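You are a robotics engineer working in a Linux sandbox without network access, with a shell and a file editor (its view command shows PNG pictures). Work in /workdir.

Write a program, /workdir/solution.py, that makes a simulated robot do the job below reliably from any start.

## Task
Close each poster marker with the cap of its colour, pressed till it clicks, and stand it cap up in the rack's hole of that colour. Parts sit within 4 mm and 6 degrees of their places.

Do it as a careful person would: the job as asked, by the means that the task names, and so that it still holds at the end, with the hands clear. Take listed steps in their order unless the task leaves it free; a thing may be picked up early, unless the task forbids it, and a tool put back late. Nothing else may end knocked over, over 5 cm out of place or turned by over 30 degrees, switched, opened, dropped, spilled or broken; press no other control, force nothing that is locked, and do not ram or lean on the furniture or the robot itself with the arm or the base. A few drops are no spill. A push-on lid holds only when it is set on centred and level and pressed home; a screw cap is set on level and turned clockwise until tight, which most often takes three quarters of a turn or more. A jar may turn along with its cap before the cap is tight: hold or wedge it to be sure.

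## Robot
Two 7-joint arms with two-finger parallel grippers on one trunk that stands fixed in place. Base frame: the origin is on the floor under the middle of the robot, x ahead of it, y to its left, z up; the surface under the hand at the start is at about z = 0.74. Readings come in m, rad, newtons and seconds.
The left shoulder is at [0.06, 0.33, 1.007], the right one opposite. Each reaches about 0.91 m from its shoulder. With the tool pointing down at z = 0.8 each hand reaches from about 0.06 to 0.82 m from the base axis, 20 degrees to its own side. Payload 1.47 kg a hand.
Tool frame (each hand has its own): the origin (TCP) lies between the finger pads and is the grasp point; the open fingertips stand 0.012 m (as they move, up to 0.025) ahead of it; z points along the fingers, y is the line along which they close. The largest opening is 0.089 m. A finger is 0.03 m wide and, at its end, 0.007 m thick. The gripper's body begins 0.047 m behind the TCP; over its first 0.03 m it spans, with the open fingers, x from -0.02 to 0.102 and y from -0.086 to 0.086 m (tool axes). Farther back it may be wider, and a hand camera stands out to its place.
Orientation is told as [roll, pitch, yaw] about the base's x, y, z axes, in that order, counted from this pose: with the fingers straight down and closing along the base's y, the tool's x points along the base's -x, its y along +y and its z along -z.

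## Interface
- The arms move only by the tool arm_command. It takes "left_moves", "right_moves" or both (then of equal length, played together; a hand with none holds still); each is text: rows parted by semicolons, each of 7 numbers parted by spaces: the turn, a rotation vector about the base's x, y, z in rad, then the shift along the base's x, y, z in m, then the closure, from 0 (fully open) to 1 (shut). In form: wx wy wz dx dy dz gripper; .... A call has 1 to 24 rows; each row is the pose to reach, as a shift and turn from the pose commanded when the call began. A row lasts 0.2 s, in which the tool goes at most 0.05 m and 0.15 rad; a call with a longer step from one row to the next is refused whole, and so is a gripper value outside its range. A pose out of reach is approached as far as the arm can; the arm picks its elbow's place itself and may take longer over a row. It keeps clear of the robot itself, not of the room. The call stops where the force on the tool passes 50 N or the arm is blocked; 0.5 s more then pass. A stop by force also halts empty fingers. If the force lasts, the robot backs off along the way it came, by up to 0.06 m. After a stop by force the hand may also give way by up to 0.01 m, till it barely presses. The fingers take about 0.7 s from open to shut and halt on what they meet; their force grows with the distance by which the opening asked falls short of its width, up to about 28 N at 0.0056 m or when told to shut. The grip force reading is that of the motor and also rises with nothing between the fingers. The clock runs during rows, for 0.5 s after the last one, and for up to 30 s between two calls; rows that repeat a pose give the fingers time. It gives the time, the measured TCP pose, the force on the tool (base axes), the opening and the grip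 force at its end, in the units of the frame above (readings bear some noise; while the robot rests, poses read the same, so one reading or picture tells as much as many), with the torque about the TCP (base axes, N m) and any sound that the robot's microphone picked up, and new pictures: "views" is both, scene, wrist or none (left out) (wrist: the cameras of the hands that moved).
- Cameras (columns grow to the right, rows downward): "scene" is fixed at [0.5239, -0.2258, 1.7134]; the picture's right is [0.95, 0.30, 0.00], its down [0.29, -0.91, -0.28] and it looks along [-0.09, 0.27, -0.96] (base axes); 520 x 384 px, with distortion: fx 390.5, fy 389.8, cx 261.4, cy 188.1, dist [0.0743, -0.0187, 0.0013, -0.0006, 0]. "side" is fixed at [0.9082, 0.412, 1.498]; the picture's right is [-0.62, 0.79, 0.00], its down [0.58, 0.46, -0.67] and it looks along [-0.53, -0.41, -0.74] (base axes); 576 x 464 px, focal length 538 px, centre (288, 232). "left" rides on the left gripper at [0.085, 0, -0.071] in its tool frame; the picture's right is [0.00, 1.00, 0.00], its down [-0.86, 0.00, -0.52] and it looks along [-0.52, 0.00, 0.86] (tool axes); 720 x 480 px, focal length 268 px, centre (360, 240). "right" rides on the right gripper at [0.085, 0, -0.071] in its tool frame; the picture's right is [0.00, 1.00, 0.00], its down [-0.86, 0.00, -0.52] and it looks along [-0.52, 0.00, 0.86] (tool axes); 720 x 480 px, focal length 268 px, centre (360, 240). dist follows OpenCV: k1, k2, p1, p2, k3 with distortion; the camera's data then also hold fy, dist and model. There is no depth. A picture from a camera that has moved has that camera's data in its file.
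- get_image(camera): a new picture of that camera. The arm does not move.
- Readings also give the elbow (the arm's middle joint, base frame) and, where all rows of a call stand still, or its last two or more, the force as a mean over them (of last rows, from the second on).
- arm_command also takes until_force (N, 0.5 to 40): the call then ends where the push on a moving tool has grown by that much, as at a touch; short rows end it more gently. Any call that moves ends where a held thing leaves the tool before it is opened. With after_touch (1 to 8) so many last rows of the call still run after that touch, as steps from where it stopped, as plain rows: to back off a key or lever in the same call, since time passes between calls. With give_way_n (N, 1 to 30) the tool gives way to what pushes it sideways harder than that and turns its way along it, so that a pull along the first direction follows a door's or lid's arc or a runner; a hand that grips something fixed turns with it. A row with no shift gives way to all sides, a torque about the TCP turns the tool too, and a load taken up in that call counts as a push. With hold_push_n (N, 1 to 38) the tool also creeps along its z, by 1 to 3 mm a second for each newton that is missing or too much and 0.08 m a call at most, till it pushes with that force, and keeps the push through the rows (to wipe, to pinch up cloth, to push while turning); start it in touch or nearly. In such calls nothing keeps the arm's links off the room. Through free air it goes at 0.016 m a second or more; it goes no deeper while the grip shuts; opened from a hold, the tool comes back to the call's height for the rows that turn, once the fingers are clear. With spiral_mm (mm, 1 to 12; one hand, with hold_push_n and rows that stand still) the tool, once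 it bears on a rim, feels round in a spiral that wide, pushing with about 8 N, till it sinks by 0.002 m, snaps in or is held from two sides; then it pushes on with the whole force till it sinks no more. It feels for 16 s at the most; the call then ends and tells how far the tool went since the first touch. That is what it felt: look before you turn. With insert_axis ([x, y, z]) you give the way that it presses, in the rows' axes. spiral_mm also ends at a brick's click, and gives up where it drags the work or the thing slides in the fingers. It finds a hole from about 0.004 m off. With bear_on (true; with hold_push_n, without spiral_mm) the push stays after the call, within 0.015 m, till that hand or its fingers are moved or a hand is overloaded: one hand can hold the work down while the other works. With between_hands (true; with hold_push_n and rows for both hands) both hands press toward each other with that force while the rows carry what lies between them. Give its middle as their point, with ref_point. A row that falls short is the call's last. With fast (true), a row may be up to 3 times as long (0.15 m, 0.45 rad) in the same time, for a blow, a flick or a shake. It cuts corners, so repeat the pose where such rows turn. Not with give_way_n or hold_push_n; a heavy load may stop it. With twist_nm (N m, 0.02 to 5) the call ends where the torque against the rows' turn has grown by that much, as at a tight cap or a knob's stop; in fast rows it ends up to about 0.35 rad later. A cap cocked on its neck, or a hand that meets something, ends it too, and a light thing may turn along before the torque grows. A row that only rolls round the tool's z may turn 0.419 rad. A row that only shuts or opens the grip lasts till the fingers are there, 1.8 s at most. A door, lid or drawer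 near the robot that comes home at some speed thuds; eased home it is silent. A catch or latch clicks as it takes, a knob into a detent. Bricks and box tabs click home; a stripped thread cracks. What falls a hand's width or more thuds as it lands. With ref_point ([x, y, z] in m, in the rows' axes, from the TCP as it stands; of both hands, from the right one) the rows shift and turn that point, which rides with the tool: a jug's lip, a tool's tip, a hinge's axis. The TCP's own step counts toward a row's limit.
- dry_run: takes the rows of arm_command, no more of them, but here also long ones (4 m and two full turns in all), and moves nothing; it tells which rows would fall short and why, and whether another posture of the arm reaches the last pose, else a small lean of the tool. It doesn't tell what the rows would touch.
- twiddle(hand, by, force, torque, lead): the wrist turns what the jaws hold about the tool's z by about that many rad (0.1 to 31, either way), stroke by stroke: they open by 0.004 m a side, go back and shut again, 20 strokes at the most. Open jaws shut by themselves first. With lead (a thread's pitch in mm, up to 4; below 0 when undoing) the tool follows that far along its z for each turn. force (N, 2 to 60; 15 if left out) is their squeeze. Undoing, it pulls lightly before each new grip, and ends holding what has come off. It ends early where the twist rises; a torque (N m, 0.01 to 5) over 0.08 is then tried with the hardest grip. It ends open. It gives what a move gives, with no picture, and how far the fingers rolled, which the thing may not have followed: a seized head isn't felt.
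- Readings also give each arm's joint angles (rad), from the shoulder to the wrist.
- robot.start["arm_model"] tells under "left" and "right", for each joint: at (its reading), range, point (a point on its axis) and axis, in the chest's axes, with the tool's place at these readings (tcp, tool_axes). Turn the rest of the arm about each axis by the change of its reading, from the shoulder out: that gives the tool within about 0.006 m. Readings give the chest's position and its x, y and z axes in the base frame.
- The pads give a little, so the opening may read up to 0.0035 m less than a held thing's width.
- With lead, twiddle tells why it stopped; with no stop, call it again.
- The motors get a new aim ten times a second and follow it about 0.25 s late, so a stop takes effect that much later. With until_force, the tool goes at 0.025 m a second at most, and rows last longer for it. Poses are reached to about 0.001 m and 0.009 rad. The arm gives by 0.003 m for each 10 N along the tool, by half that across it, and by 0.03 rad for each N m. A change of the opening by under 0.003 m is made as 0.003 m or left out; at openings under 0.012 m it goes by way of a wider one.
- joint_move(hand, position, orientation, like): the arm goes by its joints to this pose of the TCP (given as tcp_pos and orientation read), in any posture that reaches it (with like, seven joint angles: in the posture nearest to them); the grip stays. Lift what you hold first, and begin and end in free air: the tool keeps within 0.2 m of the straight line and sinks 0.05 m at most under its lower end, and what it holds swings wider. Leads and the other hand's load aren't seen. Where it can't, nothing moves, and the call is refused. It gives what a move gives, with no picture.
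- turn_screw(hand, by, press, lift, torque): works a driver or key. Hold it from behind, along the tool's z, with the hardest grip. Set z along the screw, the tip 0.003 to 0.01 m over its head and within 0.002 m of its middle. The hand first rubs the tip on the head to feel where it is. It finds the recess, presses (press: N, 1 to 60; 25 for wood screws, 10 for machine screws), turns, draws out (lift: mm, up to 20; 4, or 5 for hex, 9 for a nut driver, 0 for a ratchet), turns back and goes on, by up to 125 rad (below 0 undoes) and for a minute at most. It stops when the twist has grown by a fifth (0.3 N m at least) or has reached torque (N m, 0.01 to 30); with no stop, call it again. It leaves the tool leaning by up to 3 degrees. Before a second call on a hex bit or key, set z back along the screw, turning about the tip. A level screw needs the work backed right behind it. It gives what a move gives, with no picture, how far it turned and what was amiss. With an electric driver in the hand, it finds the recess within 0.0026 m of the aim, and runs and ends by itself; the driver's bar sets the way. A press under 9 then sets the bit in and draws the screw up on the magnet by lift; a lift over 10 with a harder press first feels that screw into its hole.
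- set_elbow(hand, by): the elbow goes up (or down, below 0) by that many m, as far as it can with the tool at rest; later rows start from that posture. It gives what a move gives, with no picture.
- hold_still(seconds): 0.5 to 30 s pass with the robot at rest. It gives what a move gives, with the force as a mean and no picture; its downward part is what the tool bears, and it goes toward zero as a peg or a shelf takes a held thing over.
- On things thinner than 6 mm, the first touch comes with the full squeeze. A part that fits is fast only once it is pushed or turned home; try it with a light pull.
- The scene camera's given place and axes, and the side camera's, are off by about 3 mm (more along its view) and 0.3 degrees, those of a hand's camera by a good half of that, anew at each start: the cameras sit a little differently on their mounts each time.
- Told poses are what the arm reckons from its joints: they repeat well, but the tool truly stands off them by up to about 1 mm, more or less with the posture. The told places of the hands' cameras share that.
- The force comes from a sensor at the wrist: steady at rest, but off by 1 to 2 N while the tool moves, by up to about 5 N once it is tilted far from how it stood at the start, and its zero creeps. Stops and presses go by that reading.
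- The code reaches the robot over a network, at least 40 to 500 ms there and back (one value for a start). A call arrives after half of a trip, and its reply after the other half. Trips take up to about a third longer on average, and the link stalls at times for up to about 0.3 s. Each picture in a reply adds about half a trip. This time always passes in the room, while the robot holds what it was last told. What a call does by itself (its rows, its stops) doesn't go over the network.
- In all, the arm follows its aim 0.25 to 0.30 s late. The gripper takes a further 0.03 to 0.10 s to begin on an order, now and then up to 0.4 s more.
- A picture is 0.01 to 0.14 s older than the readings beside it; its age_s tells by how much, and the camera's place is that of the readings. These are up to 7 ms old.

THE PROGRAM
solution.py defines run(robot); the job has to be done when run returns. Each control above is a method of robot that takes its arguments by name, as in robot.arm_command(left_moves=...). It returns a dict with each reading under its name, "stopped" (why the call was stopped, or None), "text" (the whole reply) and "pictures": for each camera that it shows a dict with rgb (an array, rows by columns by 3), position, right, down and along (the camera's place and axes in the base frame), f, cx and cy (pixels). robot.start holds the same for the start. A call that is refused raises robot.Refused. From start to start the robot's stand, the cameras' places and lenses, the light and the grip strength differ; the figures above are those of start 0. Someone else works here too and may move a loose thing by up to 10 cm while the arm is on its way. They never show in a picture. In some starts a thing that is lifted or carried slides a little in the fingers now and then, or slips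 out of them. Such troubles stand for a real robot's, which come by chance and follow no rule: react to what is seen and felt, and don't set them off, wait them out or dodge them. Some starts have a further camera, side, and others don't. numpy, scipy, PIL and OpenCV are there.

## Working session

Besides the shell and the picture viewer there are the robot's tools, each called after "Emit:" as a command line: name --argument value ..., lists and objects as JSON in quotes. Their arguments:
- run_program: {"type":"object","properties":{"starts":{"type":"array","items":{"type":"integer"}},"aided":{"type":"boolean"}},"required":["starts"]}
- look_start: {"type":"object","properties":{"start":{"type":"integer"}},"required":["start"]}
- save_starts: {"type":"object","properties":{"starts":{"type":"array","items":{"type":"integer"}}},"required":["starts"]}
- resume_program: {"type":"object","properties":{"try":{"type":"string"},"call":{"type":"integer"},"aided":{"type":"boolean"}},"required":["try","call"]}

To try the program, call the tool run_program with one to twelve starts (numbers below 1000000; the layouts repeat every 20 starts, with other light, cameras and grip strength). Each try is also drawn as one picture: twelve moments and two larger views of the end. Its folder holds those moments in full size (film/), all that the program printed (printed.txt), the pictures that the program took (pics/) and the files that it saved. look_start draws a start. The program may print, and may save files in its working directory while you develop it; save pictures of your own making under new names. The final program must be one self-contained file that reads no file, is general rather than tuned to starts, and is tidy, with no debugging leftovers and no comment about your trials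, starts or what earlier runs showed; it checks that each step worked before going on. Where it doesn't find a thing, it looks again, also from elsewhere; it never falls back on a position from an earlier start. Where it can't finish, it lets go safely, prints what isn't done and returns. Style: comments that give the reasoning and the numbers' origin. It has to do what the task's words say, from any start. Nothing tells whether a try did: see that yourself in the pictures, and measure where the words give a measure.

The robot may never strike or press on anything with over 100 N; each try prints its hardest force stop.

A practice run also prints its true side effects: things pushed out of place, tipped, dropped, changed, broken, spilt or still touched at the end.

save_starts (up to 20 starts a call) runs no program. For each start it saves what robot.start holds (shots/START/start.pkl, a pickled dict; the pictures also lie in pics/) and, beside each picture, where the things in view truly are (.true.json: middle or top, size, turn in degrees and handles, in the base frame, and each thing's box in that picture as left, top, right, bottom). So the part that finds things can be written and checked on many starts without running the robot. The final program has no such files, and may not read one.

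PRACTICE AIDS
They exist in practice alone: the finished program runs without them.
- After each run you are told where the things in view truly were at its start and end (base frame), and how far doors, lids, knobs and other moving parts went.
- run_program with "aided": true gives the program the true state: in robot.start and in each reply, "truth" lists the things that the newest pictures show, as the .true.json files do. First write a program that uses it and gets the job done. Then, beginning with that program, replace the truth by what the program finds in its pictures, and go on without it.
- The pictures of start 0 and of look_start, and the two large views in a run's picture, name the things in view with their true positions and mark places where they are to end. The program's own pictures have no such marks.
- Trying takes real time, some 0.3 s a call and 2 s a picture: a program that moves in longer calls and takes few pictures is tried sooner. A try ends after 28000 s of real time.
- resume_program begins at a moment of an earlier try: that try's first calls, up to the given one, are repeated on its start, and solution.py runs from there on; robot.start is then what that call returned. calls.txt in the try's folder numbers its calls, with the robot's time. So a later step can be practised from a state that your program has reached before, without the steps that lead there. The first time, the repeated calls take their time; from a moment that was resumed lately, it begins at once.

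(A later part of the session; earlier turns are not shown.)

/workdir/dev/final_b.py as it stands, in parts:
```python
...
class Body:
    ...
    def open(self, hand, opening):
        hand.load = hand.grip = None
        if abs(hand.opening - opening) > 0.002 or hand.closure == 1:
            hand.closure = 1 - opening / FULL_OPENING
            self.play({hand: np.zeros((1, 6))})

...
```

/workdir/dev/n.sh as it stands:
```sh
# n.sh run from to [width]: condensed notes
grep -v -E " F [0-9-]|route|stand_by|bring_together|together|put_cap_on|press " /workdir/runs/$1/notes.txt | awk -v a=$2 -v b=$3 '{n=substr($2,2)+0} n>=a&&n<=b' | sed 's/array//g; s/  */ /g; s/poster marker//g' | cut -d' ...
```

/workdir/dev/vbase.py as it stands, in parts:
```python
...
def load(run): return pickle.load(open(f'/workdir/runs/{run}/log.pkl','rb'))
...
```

```bash
cd /workdir && cat dev/logger.py | head -120; grep -E " #11[0-4] " runs/027_start252/notes.txt | cut -c1-420; grep -nE "^ *(109|11[0-4])\b" runs/027_start252/calls.txt | cut -c1-400; ls runs/027_start252 runs/027_start252/pics | head -30
```

```text
# ======== development only: logging
import pickle as _pk, time as _tm, traceback as _tb, copy as _cp
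np.set_printoptions(precision=3,suppress=True,linewidth=220)
TRUTH={}; _F=open('notes.txt','w'); _S={'job':None,'t':0,'n':0,'log':[],'tag':[],'last':None}
def _P(*a): print('%6.1f #%d'%(_S['t'],_S['n']),*a,file=_F,flush=True)
def _rod(r): return None if r is None else (r.base.copy(),r.axis.copy())
class _Spy:
    def __init__(s,r):
        s.r=r; s.start=r.start; s.Refused=r.Refused; s.take(r.start,'start',{})
    def take(s,rep,name,kw):
        _S['t']=rep.get('time',_S['t']); job=_S['job']
        held={h.load.colour for h in job.hands if h.load} if job else set()
        for t in rep.get('truth',[]):
            o=TRUTH.get(t['name'])
            if o and t['name'].split()[0] not in held and np.abs(np.array(o['centre'])-t['centre']).max()>0.0035: _P('   MOVED',t['name'],o['centre'],'->',t['centre'],t['yaw'],t['tilt'])
            TRUTH[t['name']]=t
        if 'left_tcp_pos' in rep: _S['last']={k:v for k,v in rep.items() if k not in('pictures','truth','arm_model')}
        if rep.get('heard') or (rep.get('stopped') and 'as much as was asked' not in rep['stopped']): _P('   ',name,'heard',rep.get('heard'),'stopped',rep.get('stopped'))
        if 'out of reach' in rep.get('text',''): _P('   OUT OF REACH')
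        for c,pic in (rep.get('pictures') or {}).items():
            e=dict(n=_S['n'],camera=c,tag='/'.join(_S['tag']),pic={k:v for k,v in pic.items() if k!='rgb'},png=cv2.imencode('.png',pic['rgb'])[1],truth=_cp.deepcopy(TRUTH),reading=_S['last'])
            if job:
                e['held']={h.name:(h.load.colour,h.load.kind,_rod(h.grip)) for h in job.hands if h.load}
                e['parts']={k:(_rod(p.rod),p.racked) for k,p in job.parts.items()}; e['rack']=job.bench.rack; e['colour']=getattr(job,'colour',None); e['floor']=job.bench.floor; e['mounts']=dict(job.eyes.mounts)
            _S['log'].append(e)
    def __getattr__(s,name):
        def f(**kw):
            try: rep=getattr(s.r,name)(**kw)
            except s.Refused as e:
                _P('   REFUSED',name,e,[h.q for h in _S['job'].hands],np.array(kw.get('like',0))); raise
            _S['n']+=1; s.take(rep,name,kw); return rep
        return f
def _wrap(cls,name,after=None):
    f=getattr(cls,name,None)
    if f is None: return
    def g(self,*a,**k):
        _S['tag'].append(name); w=_tm.process_time()
        _P(' '*len(_S['tag'])+name,*[getattr(x,'name',None) or str(x) for x in a if isinstance(x,(Hand,Part,str))])
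        try:
            r=f(self,*a,**k)
            if after: after(self,r,*a)
            return r
        except Trouble as e:
            if len(_S['tag'])==1: _P('TROUBLE',e)
            raise
        finally: _S['tag'].pop()
    setattr(cls,name,g)
def _gr(h): return 'at %.1f ang %.0f'%(h.held_at*1e3,np.degrees(np.arctan2(h.grip.axis[0],-h.grip.axis[2])))
_wrap(Job,'pick',lambda s,r,h,*a:_P('      picked',_gr(h),'open',h.opening,'q',h.q))
_wrap(Job,'bring_together',lambda s,r,h,*a:_P('      together',h.rod.at(SHOULDER),h.rod.axis,h.q,h.other.q))
for _n in 'finish drag_clear show lay_down put_cap_on press press_with_fingertips hand_over stand'.split(): _wrap(Job,_n)
_wrap(Body,'stand_by'); _wrap(Job,'check_all')
_play=Body.play
def _play2(self,rows,**o):
    r=_play(self,rows,**o)
    if _S['tag'] and _S['tag'][-1]=='press':
        c=list(rows)[0]; h=c.other; a=h.rod.axis; _P('        F %.1f lat %.1f hold %.1f %.1f'%(c.force@a,np.linalg.norm(across(c.force,a)),h.force@a,np.linalg.norm(across(h.force,a))),'pos %.1f %.1f'%(1e3*(c.p@a),1e3*(h.p@a)),'click' if self.clicked else '')
    return r
Body.play=_play2
_glide=Body.glide
def _glide2(self,hand,p,*a,**k):
    try:
        f0=hand.force; r=_glide(self,hand,p,*a,**k)
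        if k.get('touch') and _S['tag'] and _S['tag'][-1] in('stand','put_cap_on'):
            _P('        TOUCH',r,'left %.1f'%(1e3*np.linalg.norm(hand.p-p)),'F',np.round(hand.force-f0,1))
        return r
    except Trouble as e:
        if 'short' in str(e): _P('SHORT',hand.p-p,hand.q,_S['last']['text'][:200].replace('\n','|'))
        raise
Body.glide=_glide2
_route=Body.route
def _route2(self,hand,goal,n):
    r=_route(self,hand,goal,n)
    if r is None or len(r)>2: _P('        route',hand.name,n,None if r is None else len(r))
    return r
Body.route=_route2
_sight=Eyes.sight; _SC=[]
def _sight2(self,shape,view,reach):
    r=_sight(self,shape,view,reach); _SC.append('%s%s %.2f/%.2f'%(view.camera[0],shape.part.kind[:2] if shape.part else 'RK',r[0].score,r[0].seen)); return r
Eyes.sight=_sight2
_sa=Shape.search_around
def _sa2(self,looks,reach,random,count=1000):
    r=_sa(self,looks,reach,random,count)
    if count!=1000: _SC.append('[%s%d %.2f/%.2f]'%('N' if count<1000 else 'F',len(looks),r.score,r.seen))
    return r
Shape.search_around=_sa2
def _err(part,rod):
    t=TRUTH.get(part.colour+' poster marker'+(' cap' if part.kind=='cap' else ''))
    return '' if not t or rod is None else 'err %s'%np.round(1e3*(rod.at(CAP_L/2 if part.kind=='cap' else 0.064)-t['centre']),1)
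def _ew(name,after):
    f=getattr(Eyes,name)
    def g(self,*a,**k):
        _SC.clear(); _S['tag'].append(name); before={h:h.grip for h in self.body.hands}; rods={p:p.rod for p in self.bench.parts.values()}; rk=self.bench.rack; r=None
        try:
            r=f(self,*a,**k); return r
        finally:
            _S['tag'].pop(); _P('        <%s>'%name,after(self,before,rk,r,*a),' '.join(_SC))
            if name in('update','find','examine'):
                for p,o in rods.items():
                    if p.rod is not o and (o is None or p.rod is None or np.linalg.norm(p.rod.base-o.base)>.006): _P('          PLACE',p,o and (o.base,o.axis),'->',p.rod and (p.rod.base,p.rod.axis),_err(p,p.rod))
    setattr(Eyes,name,g)
def _mh(s,before,rk,r,*a):
    return ' | '.join('%s d%s %.1f° %s'%(h.name[0],np.round(1e3*(h.grip.base-before[h].base),1),np.degrees(np.linalg.norm(swing(h.grip.axis,before[h].axis))),_err(h.load,h.rod)) for h in s.body.hands if h.load and h.grip is not before[h])+(' rack %s'%np.round(1e3*(s.bench.rack[0]-rk[0]),1) if np.abs(s.bench.rack[0]-rk[0]).max()>1e-5 else '')
_ew('measure_held',_mh); _ew('update',lambda s,b,rk,r,v,p:'%s %s %s'%(p,_err(p,p.rod),'' if p.sure else 'UNSURE'))
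_ew('check_racked',lambda s,b,rk,r,ps,v:[p.racked for p in ps])
_find=Eyes.find; _ew('find',lambda s,b,rk,r,ps:''); _find2=Eyes.find
Eyes.find=lambda s,ps:(_find2 if any(not(p.rod and p.sure) and p in s.loose_parts() for p in ps) else _find)(s,ps)
_ew('examine',lambda s,b,rk,r,p:'%s %s %s truth %s'%(p,_err(p,p.rod),p.rod and p.rod.axis,[TRUTH.get(p.colour+' poster marker'+(' cap' if p.kind=='cap' else ''),{}).get(k) for k in('yaw','tilt')]))
_ew('find_rack',lambda s,b,rk,r,v:s.bench.rack and s.bench.rack[0])
_ew('survey',lambda s,b,rk,r:'\n'.join(['rack %s %s %s'%(s.bench.rack and s.bench.rack[0]*1e3,TRUTH.get('marker rack',{}).get('centre'),s.bench.order),str({k:np.round(np.r_[v[:3]*1e3,v[3:]/DEG],1) for k,v in s.mounts.items()}),' '.join('%s %s'%(p,_err(p,p.rod) if p.rod else 'NONE') for p in s.bench.parts.values()),'']))
def run(robot):
    w=_tm.process_time(); spy=_Spy(robot); job=_S['job']=Job(spy)
    try: job.run()
    except Exception: _P(_tb.format_exc()); raise
    finally:
        _P('END cpu %.0f'%(_tm.process_time()-w),job.failures)
        _pk.dump(dict(log=_S['log'],start={k:v for k,v in robot.start.items() if k not in('pictures',)}),open('log.pkl','wb'))
 179.9 #112       picked at 17.0 ang 0 open 0.018 q [ 0.569  0.152 -0.194  2.244  0.045  0.745  0.082]
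 179.9 #112   put_cap_on right left
 179.9 #112    bring_together right left
 179.9 #112         route right False 3
 182.4 #113     joint_move heard thud stopped stopped (left hand): the held thing left the tool; the commanded pose is now the measured one
 182.4 #113 TROUBLE the purple cap slipped out of the fingers
 182.4 #113  finish purple
109:109 174.7 s arm_command
110:110 177.1 s arm_command
111:111 178.4 s arm_command
112:112 179.9 s arm_command
113:113 182.4 s joint_move
114:114 184.4 s joint_move
runs/027_start252:
calls.txt
film
film.png
log.pkl
notes.txt
pics
printed.txt
solution.py

runs/027_start252/pics:
000_left.json
000_left.png
000_right.json
000_right.png
000_scene.json
000_scene.png
000_side.json
000_side.png
001_scene.json
001_scene.png
003_left.json
003_left.png
009_left.json
009_left.png
011_left.json
011_left.png
015_left.json
015_left.png
018_right.json
```

```bash
cd /workdir && cat > /tmp/q.py <<'EOF'
import pickle,numpy as np,cv2
L=pickle.load(open('runs/027_start252/log.pkl','rb'))['log']
for e in L:
    if 100<=e['n']<=130:
        t=e['truth'].get('purple poster marker cap')
        print(e['n'],e['camera'],e['tag'],t['centre'],t['tilt'],e['reading']['time'],e['reading']['left_tcp_pos'])
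for k,t in L[0]['truth'].items():
    print(k,t['centre'],t.get('size'),t.get('tilt'))
EOF
python3 /tmp/q.py; cat src/c2_eyes.py
```

```text
108 left finish/pick [0.49, 0.158, 0.766] 0 172.5 [0.487, 0.1597, 0.8533]
116 left finish/find/examine [0.254, 0.173, 0.009] 89 186.5 [0.4687, 0.1876, 0.9071]
119 left finish/find/examine [0.254, 0.173, 0.009] 89 192.6 [0.4688, 0.1308, 0.9073]
120 scene finish/find [0.254, 0.173, 0.009] 89 192.6 [0.4688, 0.1308, 0.9073]
121 left finish/find [0.254, 0.173, 0.009] 89 192.6 [0.4688, 0.1308, 0.9073]
122 right finish/find [0.254, 0.173, 0.009] 89 192.6 [0.4688, 0.1308, 0.9073]
124 left finish/find [0.254, 0.173, 0.009] 89 197.8 [0.5437, 0.2112, 0.9961]
125 scene finish/find [0.254, 0.173, 0.009] 89 197.8 [0.5437, 0.2112, 0.9961]
127 right finish/find [0.254, 0.173, 0.009] 89 201.0 [0.5437, 0.2105, 0.9963]
128 scene finish/find [0.254, 0.173, 0.009] 89 201.0 [0.5437, 0.2105, 0.9963]
red poster marker [0.544, -0.219, 0.757] [0.016, 0.016, 0.128] 90
orange poster marker [0.544, 0.256, 0.757] [0.016, 0.016, 0.128] 90
yellow poster marker [0.544, -0.119, 0.757] [0.016, 0.016, 0.128] 90
green poster marker [0.544, 0.348, 0.757] [0.016, 0.016, 0.128] 90
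blue poster marker [0.544, 0.21, 0.757] [0.016, 0.016, 0.128] 90
purple poster marker [0.526, -0.169, 0.757] [0.016, 0.016, 0.128] 90
black poster marker [0.526, 0.302, 0.757] [0.016, 0.016, 0.128] 90
red poster marker cap [0.49, 0.086, 0.766] [0.018, 0.018, 0.034] 0
orange poster marker cap [0.545, -0.022, 0.766] [0.018, 0.018, 0.034] 0
yellow poster marker cap [0.545, 0.122, 0.766] [0.018, 0.018, 0.034] 0
green poster marker cap [0.49, 0.014, 0.766] [0.018, 0.018, 0.034] 0
blue poster marker cap [0.49, -0.058, 0.766] [0.018, 0.018, 0.034] 0
purple poster marker cap [0.49, 0.158, 0.766] [0.018, 0.018, 0.034] 0
black poster marker cap [0.545, 0.05, 0.766] [0.018, 0.018, 0.034] 0
marker work board [0.59, 0.05, 0.746] [0.64, 0.31, 0.012] 0
marker rack [0.678, 0.05, 0.772] [0.28, 0.06, 0.046] 0


# ------------------------------------------------------------------------------------------------------ finding things

# Ways to look at the bench, as (heading toward the arm's own side, lean of the fingers). They differ in both so that
# each error of a camera's mount shifts the rack another way in each picture, and can be told from the rack's place.
VANTAGES = ((0, 0), (-80, 30), (-170, -15), (70, 15))
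SEEN_WELL = 0.35      # share of an outline that must be in sight for a verdict on it


def convincing(part, score):
    """Scores of true matches are about 0.8, and 0.55 for black, which stands out less from the board."""
    return score > (0.36 if part and part.colour == "black" else 0.5)


class Eyes:
    """Keeps the bench's records, and the hands' records of what they hold, true to the pictures."""

    def __init__(self, body, bench):
        self.body, self.bench, self.random = body, bench, body.random
        self.mounts = {}
        self.mirages = []     # (part, place) that a look from afar gave and a close one refuted

    def view(self, camera, picture):
        view = View(camera, picture, self.body.hands)
        view.correct(self.mounts.get(camera, np.zeros(6)))
        return view

    def look(self, hand=None):
        camera = hand.name if hand else "scene"
        return self.view(camera, self.body.robot.get_image(camera=camera)["pictures"][camera])

    def look_at(self, hand, aim, heading, lean, distance=0.28):
        """Go and take a picture of a place; returns a list of that view, or an empty one if the arm can't get there."""
        heading, lean = map(np.ravel, np.meshgrid(heading + np.arange(-40, 41, 20), lean + np.arange(-20, 21, 10)))
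        R = turn(UP * (hand.side * heading[:, None] * DEG)) @ turn(np.outer(lean * DEG, [0, -1, 0])) @ FINGERS_DOWN
        # The fingers leave the picture free from 11 degrees behind their direction to 41 degrees ahead of it.
        p = aim - apply(R, CAMERA + distance * np.array([-np.sin(15 * DEG), 0, np.cos(15 * DEG)]))
        cost, Q = self.body.rate(hand, [(p - 0.07 * UP, R), (p, R)], hand.shape())
        cost += 0.008 * np.abs(heading - heading.mean()) + 0.02 * np.abs(lean - lean.mean())
        if cost.min() > 4 or not self.body.try_travel(hand, Q[cost.argmin()]):
            return []
        return [self.look(hand)]

    def looks_around(self, middle):
        """Ever more pictures, from ever more sides, of the bench round a place."""
        yield [self.look()] + [self.look(hand) for hand in self.body.hands]
        for k, (heading, lean) in enumerate(VANTAGES):
            for hand in sorted(self.body.hands, key=lambda hand: hand.load is not None):
                aim = middle + [(-0.03, 0.0, 0.15, -0.08)[k], hand.side * (0.16, 0.0, 0.1, 0.3)[k], 0]
                yield self.look_at(hand, aim, heading, lean, 0.33) + [self.look()]

    def cover(self, view, part):
        """What hides a part (or, with None, the rack) in a view."""
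        rods = [(other, other.rod) for other in self.bench.parts.values() if other.rod]
        rods += [(hand.load, hand.rod) for hand in self.body.hands if hand.load]
        balls = [rod_balls(other.kind, rod) for other, rod in rods if other is not part]
        if part and part.fast:
            # Its outline is lost against the rack's marks of its own colour, so these are blotted out near the lens.
            marks = placed(COLOUR_MARKS, self.bench.mouth(part.colour), self.bench.rack[1])
            balls.append(0.15 * marks + 0.85 * np.r_[view.position, 0])
        return view.cover(balls, part and self.bench.rack)

    def sight(self, shape, view, reach):
        """Look for a shape within reach of its guess. Returns the match, and the sighting for `adjust`."""
        cover = self.cover(view, shape.part)
        match = shape.search_around([(view, cover)], reach, self.random)
        return match, (shape, view, *shape.edges(view, cover, match.origin, match.axes))

    def support(self, shape, views):
        """The score of a shape as it stands over all these views, and how much of it they show (1 for a full view)."""
        pose = shape.origin[None], shape.axes[None]
        evidence, seen = sum(np.mean(shape.evidence(view, self.cover(view, shape.part), *pose, 0.003), axis=(1, 2))
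                             for view in views)
        return evidence / (seen + 0.05), seen

    def seeds(self, view, cover, stuff, heights):
        """Random points, one at each of these heights, where the picture shows spots or strips of a stuff."""
        like = likeness(STUFFS.index(stuff), tone(view.rgb[::2, ::2]))
        spots = view.on_plane(view.rays, heights.mean())
        width = max(int(0.025 * view.focal[0] / max(view.position[2] - heights.mean(), 0.05)), 3)
        weight = np.maximum(cv2.blur(like, (3, 3)) - cv2.blur(like, (width, width)) - 0.1, 0) ** 2
        weight = (weight * within_reach(spots) * ((spots - view.position) @ view.axes[:, 2] < cover)).ravel() + 1e-12
        chosen = self.random.choice(len(weight), len(heights), p=weight / weight.sum())
        return view.on_plane(view.rays.reshape(-1, 3)[chosen], heights)

    # ---- the rack

    def dot_colours(self, views, origin, axes):
        """How much each dot looks like each colour, summed over the views in which it shows."""
        total, share = np.zeros((HOLES, len(COLOURS))), np.full((HOLES, 1), 0.1)
        spots = np.c_[np.full(HOLES, DOT_X), PITCH * (np.arange(HOLES) - HOLES // 2), np.zeros(HOLES)]
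        spots = origin + (spots[:, None] + 0.003 * level(np.arange(6) * 60 * DEG)) @ axes.T
        for view in views:
            local = (spots - view.position) @ view.axes
            pixels = view.project(local)
            seen = uncovered(self.cover(view, None), pixels, local[..., 2])[..., None]
            tones = tone(view.sample(pixels))[:, :, None]
            total += np.mean(likeness(np.arange(len(COLOURS)), tones) * seen, axis=1)
            share += seen.mean(axis=1)
        return total / share

    def out_of_step(self, views, origin, axes):
        """Whether the dots' colours fit the known order clearly better when shifted by whole holes."""
        colours = self.dot_colours(views, origin, axes)[:, [COLOURS.index(colour) for colour in self.bench.order]]
        return max(np.trace(colours, shift) for shift in (-3, -2, -1, 1, 2, 3)) > np.trace(colours) + 0.7

    def seek_rack(self, views, count=8000):
        """Search the whole bench for the rack. Tells whether all of it was found."""
        shape, freedom, best = RackShape(None, None), RACK_SPREAD * [1, 1, 0, 0, 0, 1], None
        for view in views:
            cover = self.cover(view, None)
            axes = turn(UP * self.random.uniform(-np.pi, np.pi, (count, 1)))
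            origins = self.seeds(view, cover, "hole", np.full(count, self.bench.floor + 2 * RACK_HALF[2]))
            origins -= axes[:, :, 1] * PITCH * self.random.integers(-3, 4, (count, 1))
            match = shape.search([(view, cover)], origins, axes, freedom, self.random)
            # A match that is out by whole holes is nearly as good, so those are tried too.
            origins = match.origin + np.outer(np.arange(-4, 5) * PITCH, match.axes[:, 1])
            match = shape.search([(view, cover)], origins, np.tile(match.axes, (9, 1, 1)), freedom, self.random)
            if not best or match.score * match.seen > best.score * best.seen:
                best = match
        if not convincing(None, best.score) or best.seen < (0.5 if self.bench.order else 0.9):
            return False
        if self.bench.order and self.out_of_step(views, best.origin, best.axes):
            return False
        self.bench.set_rack(best.origin, best.axes)
        return True

    def find_rack(self, views):
        if not (self.seek_rack(views) or any(self.seek_rack(more) for more in self.looks_around(self.bench.middle))):
            raise Trouble("the rack can't be found")

    def rack_in_place(self, views):
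        """Whether the rack is where it was, for all that these views show. If it is not, it is looked for."""
        score, seen = self.support(RackShape(*self.bench.rack), views)
        if seen > SEEN_WELL and score < 0.25 or self.out_of_step(views, *self.bench.rack):
            self.find_rack(views)
            return False
        return True

    def survey(self):
        """Find the rack, calibrate the cameras on it, read its colours and find the parts."""
        bench, sightings = self.bench, []
        views = [self.view(camera, picture) for camera, picture in self.body.robot.start["pictures"].items()]
        self.find_rack(views)
        views = [self.look()]
        for hand in self.body.hands:
            for heading, lean in VANTAGES:
                views += self.look_at(hand, bench.rack[0] + (0.5 if heading == 0 else 0.2) * (
                    bench.middle + [0, 0.25 * hand.side, 0] - bench.rack[0]), heading, lean)
        shape = RackShape(*bench.rack)
        shape.spread = spread_of((15, 15, 4), (0.3, 0.3, 4))
        for view in views:
            match, sighting = self.sight(shape, view, spread_of((8, 8, 5), (0.3, 0.3, 1.5)))
            if convincing(None, match.score) and match.seen > 0.6:
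                sightings.append(sighting)
        if len(sightings) < 4:
            raise Trouble("the rack is not where it was first seen")
        change = adjust(sightings, calibrate=True)
        self.mounts.update({camera: self.mounts.get(camera, 0) + step for camera, step in change.items()})
        for view in views:
            view.correct(change.get(view.camera, np.zeros(6)))
        bench.floor = shape.origin[2] - 2 * RACK_HALF[2]
        bench.set_rack(shape.origin, shape.axes)

        colours = self.dot_colours(views, *bench.rack)
        holes, order = linear_sum_assignment(-colours)
        if np.sort(colours[holes, order])[1] < 0.15:     # six sure ones settle the seventh
            raise Trouble("the rack's colours can't be read")
        bench.order = [COLOURS[k] for k in order]
        self.review([view for view in views if view.camera in change])
        markers = [part for part in bench.parts.values() if part.rod and part.kind == "marker"]
        bench.chocks = np.vstack([rod_balls(part.kind, part.rod) for part in markers] + [np.zeros(4)])
        for part in bench.parts.values():
            part.sure = part.rod is not None

    # ---- parts on the bench

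    def resting(self, part, rod):
        """The shape of a part that lies, stands or leans as this rod says."""
        rise = abs(rod.axis[2])
        spread = UPRIGHT if rise > 0.999 else LYING if rise < 0.002 else LEANING
        return PartShape(part, rod, part.length / 2, level(0.0) if rise > 0.999 else np.cross(UP, rod.axis), spread)

    def candidates(self, part, view, thorough, count=4000):
        """The best match for a part in a view for each way in which it may rest: lying or standing on the board; if
        thorough, also on the table beside the board and, for a marker, standing on the rack or leaning on something."""
        look, random = (view, self.cover(view, part)), self.random
        ways = [(np.zeros(count), LYING, 0.0), (np.full(count // 4, np.pi / 2), UPRIGHT, 0.0)]
        if thorough:
            ways += [(slope, freedom, -BOARD_RISE) for slope, freedom, _ in ways]
        if thorough and part.kind != "cap":
            ways += [(*ways[1][:2], 2 * RACK_HALF[2]), (random.uniform(-1.4, 1.4, 4 * count), LEANING, 0.0)]
        for slope, freedom, ground in ways:
            heading = random.uniform(0, 2 * np.pi, len(slope))
            axes = frame(rising(heading, slope), level(heading + np.pi / 2))
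            s = np.zeros(len(slope))     # where the seed is on the part, counted from its middle
            if part.kind != "cap":       # on the coloured piece at the butt, or on that at the other end
                s = random.uniform(LABEL[1] - part.length, LABEL[0], len(slope)) % part.length - part.length / 2
            heights = ground + part.radius * np.cos(slope) + part.length / 2 * np.abs(np.sin(slope)) + s * np.sin(slope)
            origins = self.seeds(*look, part.colour, self.bench.floor + heights) - axes[:, :, 0] * s[:, None]
            shape = PartShape(part, Rod(origins[0], UP), part.length / 2, level(0.0), freedom)
            match = shape.search([look], origins, axes, freedom, random)
            if part.kind != "cap" and freedom is not UPRIGHT:     # the label alone matches both ways round
                flipped = match.origin + match.axes[:, 0] * (sum(LABEL) - part.length), match.axes * [-1, -1, 1]
                other = shape.search([look], flipped[0][None], flipped[1][None], freedom, random)
                match = max(match, other, key=lambda match: match.score * match.seen)
            if convincing(part, match.score) and match.seen > SEEN_WELL:
                yield Rod(match.origin, match.axes[:, 0]).slid(-part.length / 2)

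    def seek(self, part, views, thorough=False, doubt=0.0):
        """The place of a part that fits all these views best, or None. One picture alone can't always tell a standing
        cap from a lying one, nor a black one from a shadow. The score has to be convincing with `doubt` to spare."""
        best, best_score = None, 0
        for view in views:
            for rod in self.candidates(part, view, thorough):
                score, middle = self.support(self.resting(part, rod), views)[0], rod.at(part.length / 2)
                refuted = any(other is part and np.linalg.norm(middle - place) < 0.012 for other, place in self.mirages)
                if convincing(part, score - doubt) and score > best_score and not refuted:
                    best, best_score = rod, score
            if best and convincing(part, best_score - 0.25):
                break
        return best

    def loose_parts(self):
        """Markers come first, since a cap also fits a marker's coloured end unless that marker is known."""
        held = [hand.load for hand in self.body.hands]
        return sorted((part for part in self.bench.parts.values() if part not in held and not part.racked),
                      key=lambda part: part.kind == "cap")

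    def review(self, views, but=None):
        """Look for the loose parts whose places are unknown, or plainly empty. Till a part is seen elsewhere its old
        place is kept, so that the hands keep off it."""
        for part in self.loose_parts():
            score, seen = self.support(self.resting(part, part.rod), views) if part.rod else (0.0, 1.0)
            if part is not but and seen > 0.6 and not convincing(part, score + 0.2):
                if rod := self.seek(part, views, doubt=0.15 if part.rod else 0.0):
                    part.rod, part.sure = rod, False

    def mouth_first(self, part, rod, views):
        """A cap's outline is the same both ways round. But across its closed end the tones spread by 0.05 to 0.11, and
        across its bore, with its light and shade, by more. Each view votes, by how large it shows an end."""
        face, vote = np.multiply.outer([0.0015, 0.0033, 0.005], around(rod.axis, np.arange(12) * 30 * DEG)), 0.0
        for view in views:
            sight = view.position - rod.at(CAP_L / 2)
            facing = unit(sight) @ rod.axis
            local = (rod.at(CAP_L * (facing > 0)) + face - view.position) @ view.axes
            pixels = view.project(local)
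            seen = uncovered(self.cover(view, part), pixels, local[..., 2])
            if seen.mean() > 0.7:
                uneven = np.log(tone(view.sample(pixels))[seen].std(axis=0).mean() / 0.115 + 0.01)
                vote += np.clip(uneven, -0.6, 0.6) * facing ** 3 / (sight @ sight)
        return rod.reversed(CAP_L) if vote > 0 else rod

    def fell_into_its_hole(self, part, views):
        if part.fast and self.stands(part, views):
            part.rod, part.racked = self.bench.seat(part.colour), True
        return part.racked

    def examine(self, part):
        """Look closely, from two sides, at where a part seems to be; at a lying cap also from its ends."""
        place = part.rod.at(part.length / 2)
        hand = min(self.body.hands, key=lambda hand: (hand.load is not None, -hand.side * place[1]))
        distance = 0.22 + 0.06 * (part.kind != "cap") * abs(part.rod.axis[2])
        views = [view for heading in (-55, 55) for view in self.look_at(hand, place, heading, 25, distance)]
        if len(views) < 2:
            views += self.look_at(hand.other, place, 0, 25, distance + 0.03) + [self.look()]
        if self.fell_into_its_hole(part, views):
            return
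        part.rod, part.sure = self.seek(part, views, thorough=True), True
        if part.rod is None:
            self.mirages.append((part, place))
        elif part.kind == "cap" and part.rod.axis[2] < 0.5:
            for x, y, _ in (part.rod.axis, -part.rod.axis):
                views += self.look_at(hand, part.rod.at(CAP_L / 2), hand.side * np.arctan2(y, x) / DEG, 35, 0.2)
            part.rod = self.mouth_first(part, part.rod, views)
        self.review(views, but=part)

    def find(self, parts):
        """Look, from ever more sides, till the places of these parts are sure."""
        looks, count = self.looks_around(self.bench.middle), 0
        while wanted := [part for part in self.loose_parts() if part in parts and not (part.rod and part.sure)]:
            if wanted[0].rod:
                self.examine(wanted[0])
                continue
            views, count = next(looks, None), count + 1
            if views is None:
                self.mirages.clear()
                raise Trouble(f"the {wanted[0]} can't be found")
            self.fell_into_its_hole(wanted[0], views)
            self.review(views)
            if wanted[0].rod is None and count > 1:
                wanted[0].rod, wanted[0].sure = self.seek(wanted[0], views, thorough=True), False

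    def update(self, view, part):
        """Place a part exactly from a close view. If it is not where it was, it has to be examined anew."""
        shape, was = self.resting(part, part.rod), part.rod
        shape.sheen = 0.6
        match, sighting = self.sight(shape, view, 0.6 * shape.spread)
        adjust([sighting])
        part.sure = (convincing(part, match.score - 0.05) and match.seen > SEEN_WELL
                     and np.linalg.norm(match.origin - was.at(part.length / 2)) < 0.009)
        part.rod = shape.rod if part.sure else self.seek(part, [view]) or was
        self.review([view], but=part)

    # ---- parts in the hands and in the rack

    def held_shape(self, hand, views):
        """The shape of a hand's load, and its sightings. The fingers centre a part between them, so it is looked for in
        their middle plane. It is taken to have slid only if another pose fits clearly better in every view. One view
        leaves depth and slant open, so it takes two to tell that a part has swung round, or that a cap has slid."""
        part, grip = hand.load, Rod(hand.grip.base * [1, 0, 1], hand.grip.axis * [1, 0, 1])
        shape = PartShape(part, grip.carried(hand.p, hand.R), hand.held_at, hand.R[:, 1], HELD)
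        shape.sheen, shape.hiding = 0.7, 0.25
        if part.colour == "black":     # the fingers, the floor and the wall pass for black as well
            shape.spill = 0.15
        looks = [(view, self.cover(view, part)) for view in views if self.support(shape, [view])[1] > 0.17]
        if len(looks) > (part.kind == "cap"):
            best = near = shape.search_around(looks, 0.5 * HELD_REACH, self.random, 300)
            for reach in (SLID_REACH, SWUNG_REACH)[:len(looks)] if near.score < 0.7 else ():
                far = shape.search_around(looks, reach, self.random, 3000)
                if far.score > max(best.score + 0.12, 0.5) and far.seen > 0.15:
                    best = far
            if best is not near:
                shape.origin, shape.axes, shape.spread = best.origin, best.axes, HELD * [1.5, 1, 2, 1, 3, 1]
        shape.lenience, shape.hiding = 0.35, 1.0     # against the window and the wall its colour is less sure
        results = [self.sight(shape, view, HELD_REACH) for view, _ in looks]
        least = 0.4 if len(views) > 1 else 0.48     # true matches score 0.6 or more; a lone view has none to check it
        return shape, [sighting for match, sighting in results if match.score > least]

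    def measure_held(self, views, with_rack=False, rounds=3):
        """Correct the grips of the hands that took these views and, with_rack, the rack's place, all in one fit. A fit
        clings to the old grip, so it is repeated from the new one where a part has slid."""
        hands = sorted((view.hand for view in views if view.hand.load), key=lambda hand: hand.held_at)
        shapes, sightings = {}, []
        for hand in hands:
            if hand.load not in shapes:
                shapes[hand.load], seen = self.held_shape(hand, views)
                if not seen and hand.load.kind != "cap":     # a cap may be all but hidden by the fingers
                    raise Trouble(f"the {hand.load} isn't seen in the {hand.name} hand")
                sightings += seen
        rack = RackShape(*self.bench.rack)
        for view in views if with_rack else ():
            match, sighting = self.sight(rack, view, RACK_SPREAD * [0.5, 0.5, 1, 1, 1, 0.3])
            if convincing(None, match.score) and match.seen > 0.15:
                sightings.append(sighting)
        adjust(sightings)
        self.bench.set_rack(rack.origin, rack.axes)
        slid = max(np.linalg.norm(shapes[hand.load].rod.base - hand.rod.base) for hand in hands)
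        for hand in hands:
            rod = shapes[hand.load].rod
            if hand.load.kind == "cap" and rod.axis @ hand.rod.axis < np.cos(50 * DEG):
                rod = self.mouth_first(hand.load, rod, views)
            hand.grip = rod.seen_from(hand.p, hand.R)
        if slid > 0.0025 and rounds > 1:
            self.measure_held(views, with_rack, rounds - 1)

    def stands(self, part, views):
        """Whether any of these views shows a closed marker standing cap up on the floor of its hole."""
        seat = self.bench.seat(part.colour)
        shape = PartShape(part, seat, HOLE_DEPTH / 2, level(0.0), RACKED)
        shape.lenience, shape.sheen = 0.35, 0.7
        for view in views:
            match = self.sight(shape, view, RACKED)[0]
            if match.score > 0.5 and match.seen > 0.25 and np.linalg.norm(match.origin - shape.origin) < 0.008:
                return True
        return False

    def check_racked(self, parts, views):
        """See that these markers stand in their holes. Those that no look from any side shows there are lost."""
        looks = self.looks_around(self.bench.rack[0])
        while parts := [part for part in parts if not self.stands(part, views)]:
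            if (views := next(looks, None)) is None:
                break
            self.rack_in_place(views)
        for part in parts:
            part.rod, part.racked = None, False
```

View /workdir/runs/027_start252/film.png

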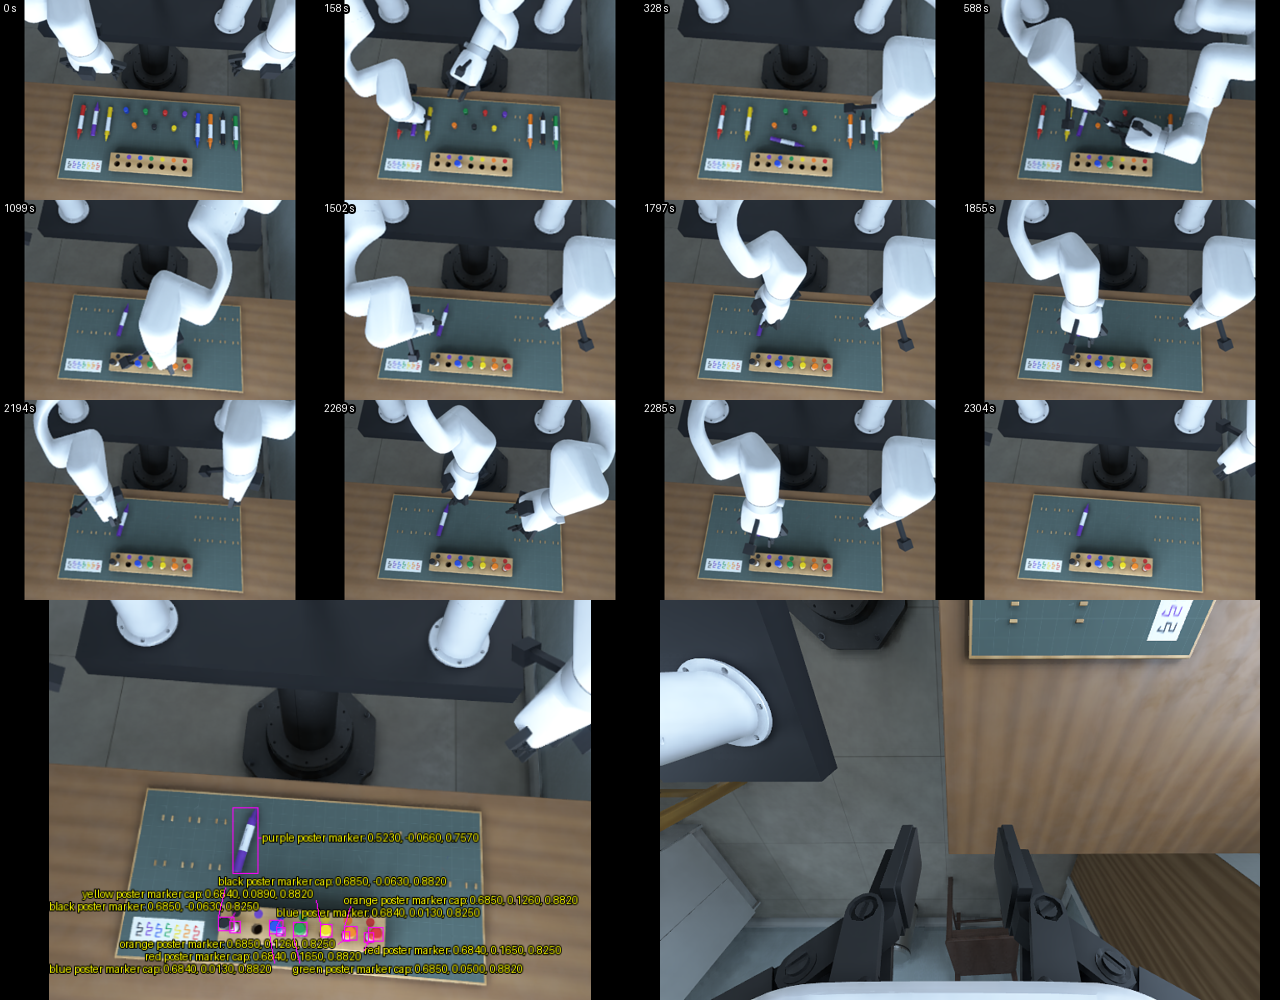

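```bash
cd /workdir && sh dev/n.sh 027_start252 186 270 230 | head -70; echo ......; sh dev/n.sh 027_start252 595 650 260 | head -50
```

```text
#188 <examine> purple cap None truth [-102.0, 89] 
#188 PLACE purple cap (([ 0.797, -1.02 , 0.758]), ([ 0.015, 1. , -0. ])) -> None 
#188 <find> 
#188 TROUBLE the purple cap can't be found
#188 finish purple
#188 lay_down right
#205 <examine> purple marker err [-0.1 -0. -1.5] [0.158 0.987 0.009] truth [-9.0, 90] 
#205 PLACE purple cap None -> (([ 0.589, -0.024, 0.758]), ([ 0.192, 0.981, -0. ])) err [ 338.3 -180.7 748.6]
#222 <examine> purple cap err [ 337.4 -182.6 748.6] [ 0.267 0.964 -0. ] truth [-102.0, 89] 
#222 <find> 
#222 PLACE purple cap None -> (([ 0.587, -0.026, 0.758]), ([ 0.267, 0.964, -0. ])) err [ 337.4 -182.6 748.6]
#222 pick right purple marker
#227 <update> purple marker err [-0.1 -0.3 -0.3] rma 0.96/0.87
#232 picked at 53.9 ang 105 open 0.016 q [ 0.553 0.59 -0.047 1.656 0.363 0.747 -1.143]
#232 pick left purple cap
#238 <update> purple cap err [ 337.4 -182.6 748.6] UNSURE lca 0.00/0.85
#246 <examine> purple cap None truth [-102.0, 89] 
#246 PLACE purple cap (([ 0.587, -0.026, 0.758]), ([ 0.267, 0.964, -0. ])) -> None 
#253 <examine> purple cap err [ 4625.4 -1156.2 748.6] [-0.97 0.243 0. ] truth [-102.0, 89] 
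#253 PLACE purple cap (([ 0.423, -0.967, 0.758]), ([-0.868, 0.496, -0. ])) -> (([ 4.896, -0.987, 0.758]), ([-0.97 , 0.243, 0. ])) err [ 4625.4 -1156.2 748.6]
#253 <find> 
#253 PLACE purple cap (([ 0.587, -0.026, 0.758]), ([ 0.267, 0.964, -0. ])) -> (([ 4.896, -0.987, 0.758]), ([-0.97 , 0.243, 0. ])) err [ 4625.4 -1156.2 748.6]
#253 TROUBLE the left hand can't get at the purple cap
#253 finish green
#253 lay_down right
#258 SHORT [0.004 0.003 0.012] [ 0.651 0.426 -0.087 2.065 0.129 0.372 -0.159] time: 416.7|left_tcp_pos: [0.5439, 0.2901, 0.9687]|left_orientation: [0.0, -0.001, 1.566]|left_ft_force: [0.0, 0.0, 0.0]|left_moment: [0.0, 0.01, -0.01]
#258 TROUBLE the right arm fell short: out of reach
#258 finish green
#258 lay_down right
#267 MOVED purple  [0.527, -0.047, 0.78] -> [0.523, -0.066, 0.757] -100.0 90
#267 MOVED orange  cap [0.545, -0.022, 0.766] -> [0.546, -0.009, 0.766] 95.0 0
#268 pick right green cap
......
#595 TOUCH False left 0.8 F [0.1 0.3 0.1]
#598 <measure_held> l d[-0. -0. -0.] 0.0° err [ -6. -8.4 -23.5] | r d[-0.1 0. 0.1] 0.1° err [ 0.6 0.8 -0.5] [N2 0.18/0.28] [F2 0.16/0.28] [F2 0.11/0.70] lca 0.30/0.45 rca 0.28/0.28 [N2 0.76/0.62] lma 0.82/0.65 rma 0.77/0.77
#600 TOUCH False left 1.1 F [0.1 0.2 0.3]
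#603 <measure_held> l d[ 0. -0. 0.] 0.0° err [ -7.7 -8.9 -26.2] | r d[ 0. -0.1 0.1] 0.1° err [ 0.6 0.8 -0.5] [N2 0.19/0.28] [F2 0.20/0.32] [F2 0.17/0.45] lca 0.26/0.38 rca 0.30/0.28 [N2 0.77/0.61] lma 0.85/0.62 rma 0.78/0.78
#605 TOUCH False left 0.5 F [0. 0. 0.2]
#608 <measure_held> l d[-0. 0. -0.] 0.0° err [ -6.8 -9.6 -26.1] | r d[ 0.2 -0. -0.1] 0.1° err [ 0.5 0.8 -0.3] [N2 0.23/0.28] [F2 0.21/0.28] [F2 0.23/0.49] lca 0.31/0.45 rca 0.31/0.28 [N2 0.76/0.62] lma 0.83/0.62 rma 0.76/0.77
#610 TOUCH False left 0.6 F [ 0. 0.1 -0.2]
#613 <measure_held> l d[ 0. -0. 0.] 0.0° err [ -7.1 -9. -25.8] | r d[-0.1 0. -0.2] 0.1° err [ 0.5 0.7 -0.4] [N2 0.17/0.32] [F2 0.18/0.28] [F2 0.24/0.49] lca 0.28/0.43 rca 0.26/0.28 [N2 0.76/0.61] lma 0.84/0.62 rma 0.77/0.77
#615 TOUCH False left 0.7 F [ 0. 0.2 -0.1]
#617 lay_down left
#627 TROUBLE the red cap doesn't go on
#627 finish red
#636 <examine> red cap err [-1. 2.3 -0.4] [0. 0. 1.] truth [135.0, 0] 
#636 PLACE red cap (([0.533, 0.043, 0.743]), ([0. , 0.005, 1. ])) -> (([0.533, 0.045, 0.749]), ([0., 0., 1.])) err [-1. 2.3 -0.4]
#636 <find> 
#636 PLACE red cap (([0.533, 0.043, 0.743]), ([0. , 0.005, 1. ])) -> (([0.533, 0.045, 0.749]), ([0., 0., 1.])) err [-1. 2.3 -0.4]
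#636 pick left red cap
#639 <update> red cap err [-0.1 1.3 -0.4] lca 0.86/1.00
#643 picked at 17.0 ang 0 open 0.018 q [ 0.656 0.415 -0.127 1.866 0.07 0.857 -1.077]
```

```bash
cd /workdir && sh dev/n.sh 027_start252 740 830 230 | head -60; tail -20 runs/027_start252/printed.txt
```

```text
#741 <update> purple cap err [ 311.1 -247.1 756.6] UNSURE lca 0.72/0.13
#741 PLACE purple cap (([ 0.58 , -0.077, 0.758]), ([-0.983, 0.183, 0. ])) -> (([ 0.565, -0.074, 0.749]), ([-0., -0., 1.])) err [ 311.1 -247.1 756.6]
#760 <examine> purple cap err [ 310.3 -247.7 748.6] [-0.975 0.223 -0. ] truth [-102.0, 89] 
#760 PLACE purple cap (([ 0.565, -0.074, 0.749]), ([-0., -0., 1.])) -> (([ 0.581, -0.078, 0.758]), ([-0.975, 0.223, -0. ])) err [ 310.3 -247.7 748.6]
#760 <find> 
#760 PLACE purple cap (([ 0.565, -0.074, 0.749]), ([-0., -0., 1.])) -> (([ 0.581, -0.078, 0.758]), ([-0.975, 0.223, -0. ])) err [ 310.3 -247.7 748.6]
#765 <update> purple cap err [ 311.3 -246.2 756.6] UNSURE lca 0.79/0.17
#765 PLACE purple cap (([ 0.581, -0.078, 0.758]), ([-0.975, 0.223, -0. ])) -> (([ 0.565, -0.073, 0.749]), ([ 0., -0., 1.])) err [ 311.3 -246.2 756.6]
#784 <examine> purple cap err [ 310.1 -247.9 748.6] [-0.977 0.215 -0. ] truth [-102.0, 89] 
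#784 PLACE purple cap (([ 0.565, -0.073, 0.749]), ([ 0., -0., 1.])) -> (([ 0.581, -0.079, 0.758]), ([-0.977, 0.215, -0. ])) err [ 310.1 -247.9 748.6]
#784 <find> 
#784 PLACE purple cap (([ 0.565, -0.073, 0.749]), ([ 0., -0., 1.])) -> (([ 0.581, -0.079, 0.758]), ([-0.977, 0.215, -0. ])) err [ 310.1 -247.9 748.6]
#789 <update> purple cap err [ 310.7 -246.8 756.6] UNSURE lca 0.66/0.09
#789 PLACE purple cap (([ 0.581, -0.079, 0.758]), ([-0.977, 0.215, -0. ])) -> (([ 0.565, -0.074, 0.749]), ([-0., 0., 1.])) err [ 310.7 -246.8 756.6]
#809 <examine> purple cap err [ 308.3 -247.6 748.6] [-0.993 0.116 -0. ] truth [-102.0, 89] 
#809 PLACE purple cap (([ 0.565, -0.074, 0.749]), ([-0., 0., 1.])) -> (([ 0.579, -0.077, 0.758]), ([-0.993, 0.116, -0. ])) err [ 308.3 -247.6 748.6]
#809 <find> 
#809 PLACE purple cap (([ 0.565, -0.074, 0.749]), ([-0., 0., 1.])) -> (([ 0.579, -0.077, 0.758]), ([-0.993, 0.116, -0. ])) err [ 308.3 -247.6 748.6]
#814 <update> purple cap err [ 304. -244.9 756.6] UNSURE lca 0.71/0.11
#814 PLACE purple cap (([ 0.579, -0.077, 0.758]), ([-0.993, 0.116, -0. ])) -> (([ 0.558, -0.072, 0.749]), ([ 0., -0., 1.])) err [ 304. -244.9 756.6]
#814 TROUBLE the place of the purple cap doesn't settle
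#814 finish purple
Setback: the purple cap slipped out of the fingers.
Setback: the purple cap can't be found.
Setback: the purple cap can't be found.
Setback: the left hand can't get at the purple cap.
Setback: the right arm fell short: out of reach.
Setback: the red cap doesn't go on.
Setback: the place of the purple cap doesn't settle.
Setback: the place of the purple cap doesn't settle.
Setback: the place of the purple cap doesn't settle.
Setback: the place of the purple cap doesn't settle.
Setback: the purple cap can't be found.
Setback: the place of the purple cap doesn't settle.
Setback: the place of the purple cap doesn't settle.
Setback: the purple cap can't be found.
Not done: purple.
```

```bash
cd /workdir && sh dev/n.sh 027_start252 545 596 300 | head -40; grep -E " #25[3-9] " runs/027_start252/notes.txt | cut -c1-500 | tail -8
```

```text
#545 <measure_held> r d[-0. 0.4 -0.8] 0.2° err [-0.6 0.4 -0.3] rack [-0. -0.4 0.1] [N1 0.61/0.89] [F1 0.61/0.89] rcl 0.68/0.79 rRK 0.78/0.77
#547 TOUCH True left 10.7 F [0.1 0.2 0.4]
#551 <check_racked> [True] rcl 0.56/0.68
#551 finish red
#551 pick right red marker
#558 <update> red marker err [-0.8 0.9 -0.4] rma 0.95/1.00
#563 picked at 55.0 ang 90 open 0.0156 q [ 0.41 0.241 -0.182 2.149 0.065 0.754 0.183]
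#563 pick left red cap
#566 <update> red cap err [ 0.5 0.6 -0.4] lca 0.86/1.00
#570 picked at 17.0 ang 0 open 0.0172 q [ 0.565 0.244 -0.052 2.117 0.017 0.782 -2.382]
#580 <measure_held> l d[ 0. -0. -0.] 0.0° err [ -6.7 -7.6 -23.7] | r d[ 0.3 -0.2 1.2] 0.1° err [ 0.4 0.7 -0.3] lca 0.26/0.43 [N2 0.77/0.57] lma 0.83/0.61 rma 0.76/0.76
#583 <measure_held> l d[-0. 0. -0.] 0.0° err [ -6.8 -8.4 -24.2] | r d[0. 0. 0.1] 0.1° err [ 0.5 0.8 -0.4] [N2 0.21/0.32] [F2 0.21/0.28] [F2 0.22/0.40] lca 0.26/0.43 rca 0.29/0.28 [N2 0.76/0.61] lma 0.82/0.62 rma 0.77/0.77
#585 TOUCH False left 0.6 F [-0.1 0.1 0. ]
#588 <measure_held> l d[-0. -0. 0.] 0.0° err [ -6.9 -7.9 -24.1] | r d[-0. -0. 0.] 0.1° err [ 0.5 0.7 -0.3] [N2 0.16/0.28] [F2 0.15/0.28] [F2 0.25/0.32] lca 0.28/0.43 rca 0.30/0.28 [N2 0.76/0.61] lma 0.85/0.62 rma 0.77/0.78
#590 TOUCH False left 0.7 F [-0.1 0. 0. ]
#593 <measure_held> l d[ 0. 0. -0.] 0.0° err [ -6.7 -8.2 -24.2] | r d[-0.1 0. -0. ] 0.1° err [ 0.5 0.7 -0.4] [N2 0.16/0.28] [F2 0.18/0.28] [F2 0.26/0.45] lca 0.27/0.40 rca 0.30/0.28 [N2 0.76/0.62] lma 0.84/0.63 rma 0.77/0.78
#595 TOUCH False left 0.8 F [0.1 0.3 0.1]
 405.1 #253   lay_down right
 405.1 #253    stand_by left
 409.9 #254         route right False 3
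 416.7 #258 SHORT [0.004 0.003 0.012] [ 0.651  0.426 -0.087  2.065  0.129  0.372 -0.159] time: 416.7|left_tcp_pos: [0.5439, 0.2901, 0.9687]|left_orientation: [0.0, -0.001, 1.566]|left_ft_force: [0.0, 0.0, 0.0]|left_moment: [0.0, 0.01, -0.01]|left_opening: 0.042|left_grip_force: 0.1|left_j
 416.7 #258 TROUBLE the right arm fell short: out of reach
 416.7 #258  finish green
 416.7 #258   lay_down right
 416.7 #258         route right False 4
```

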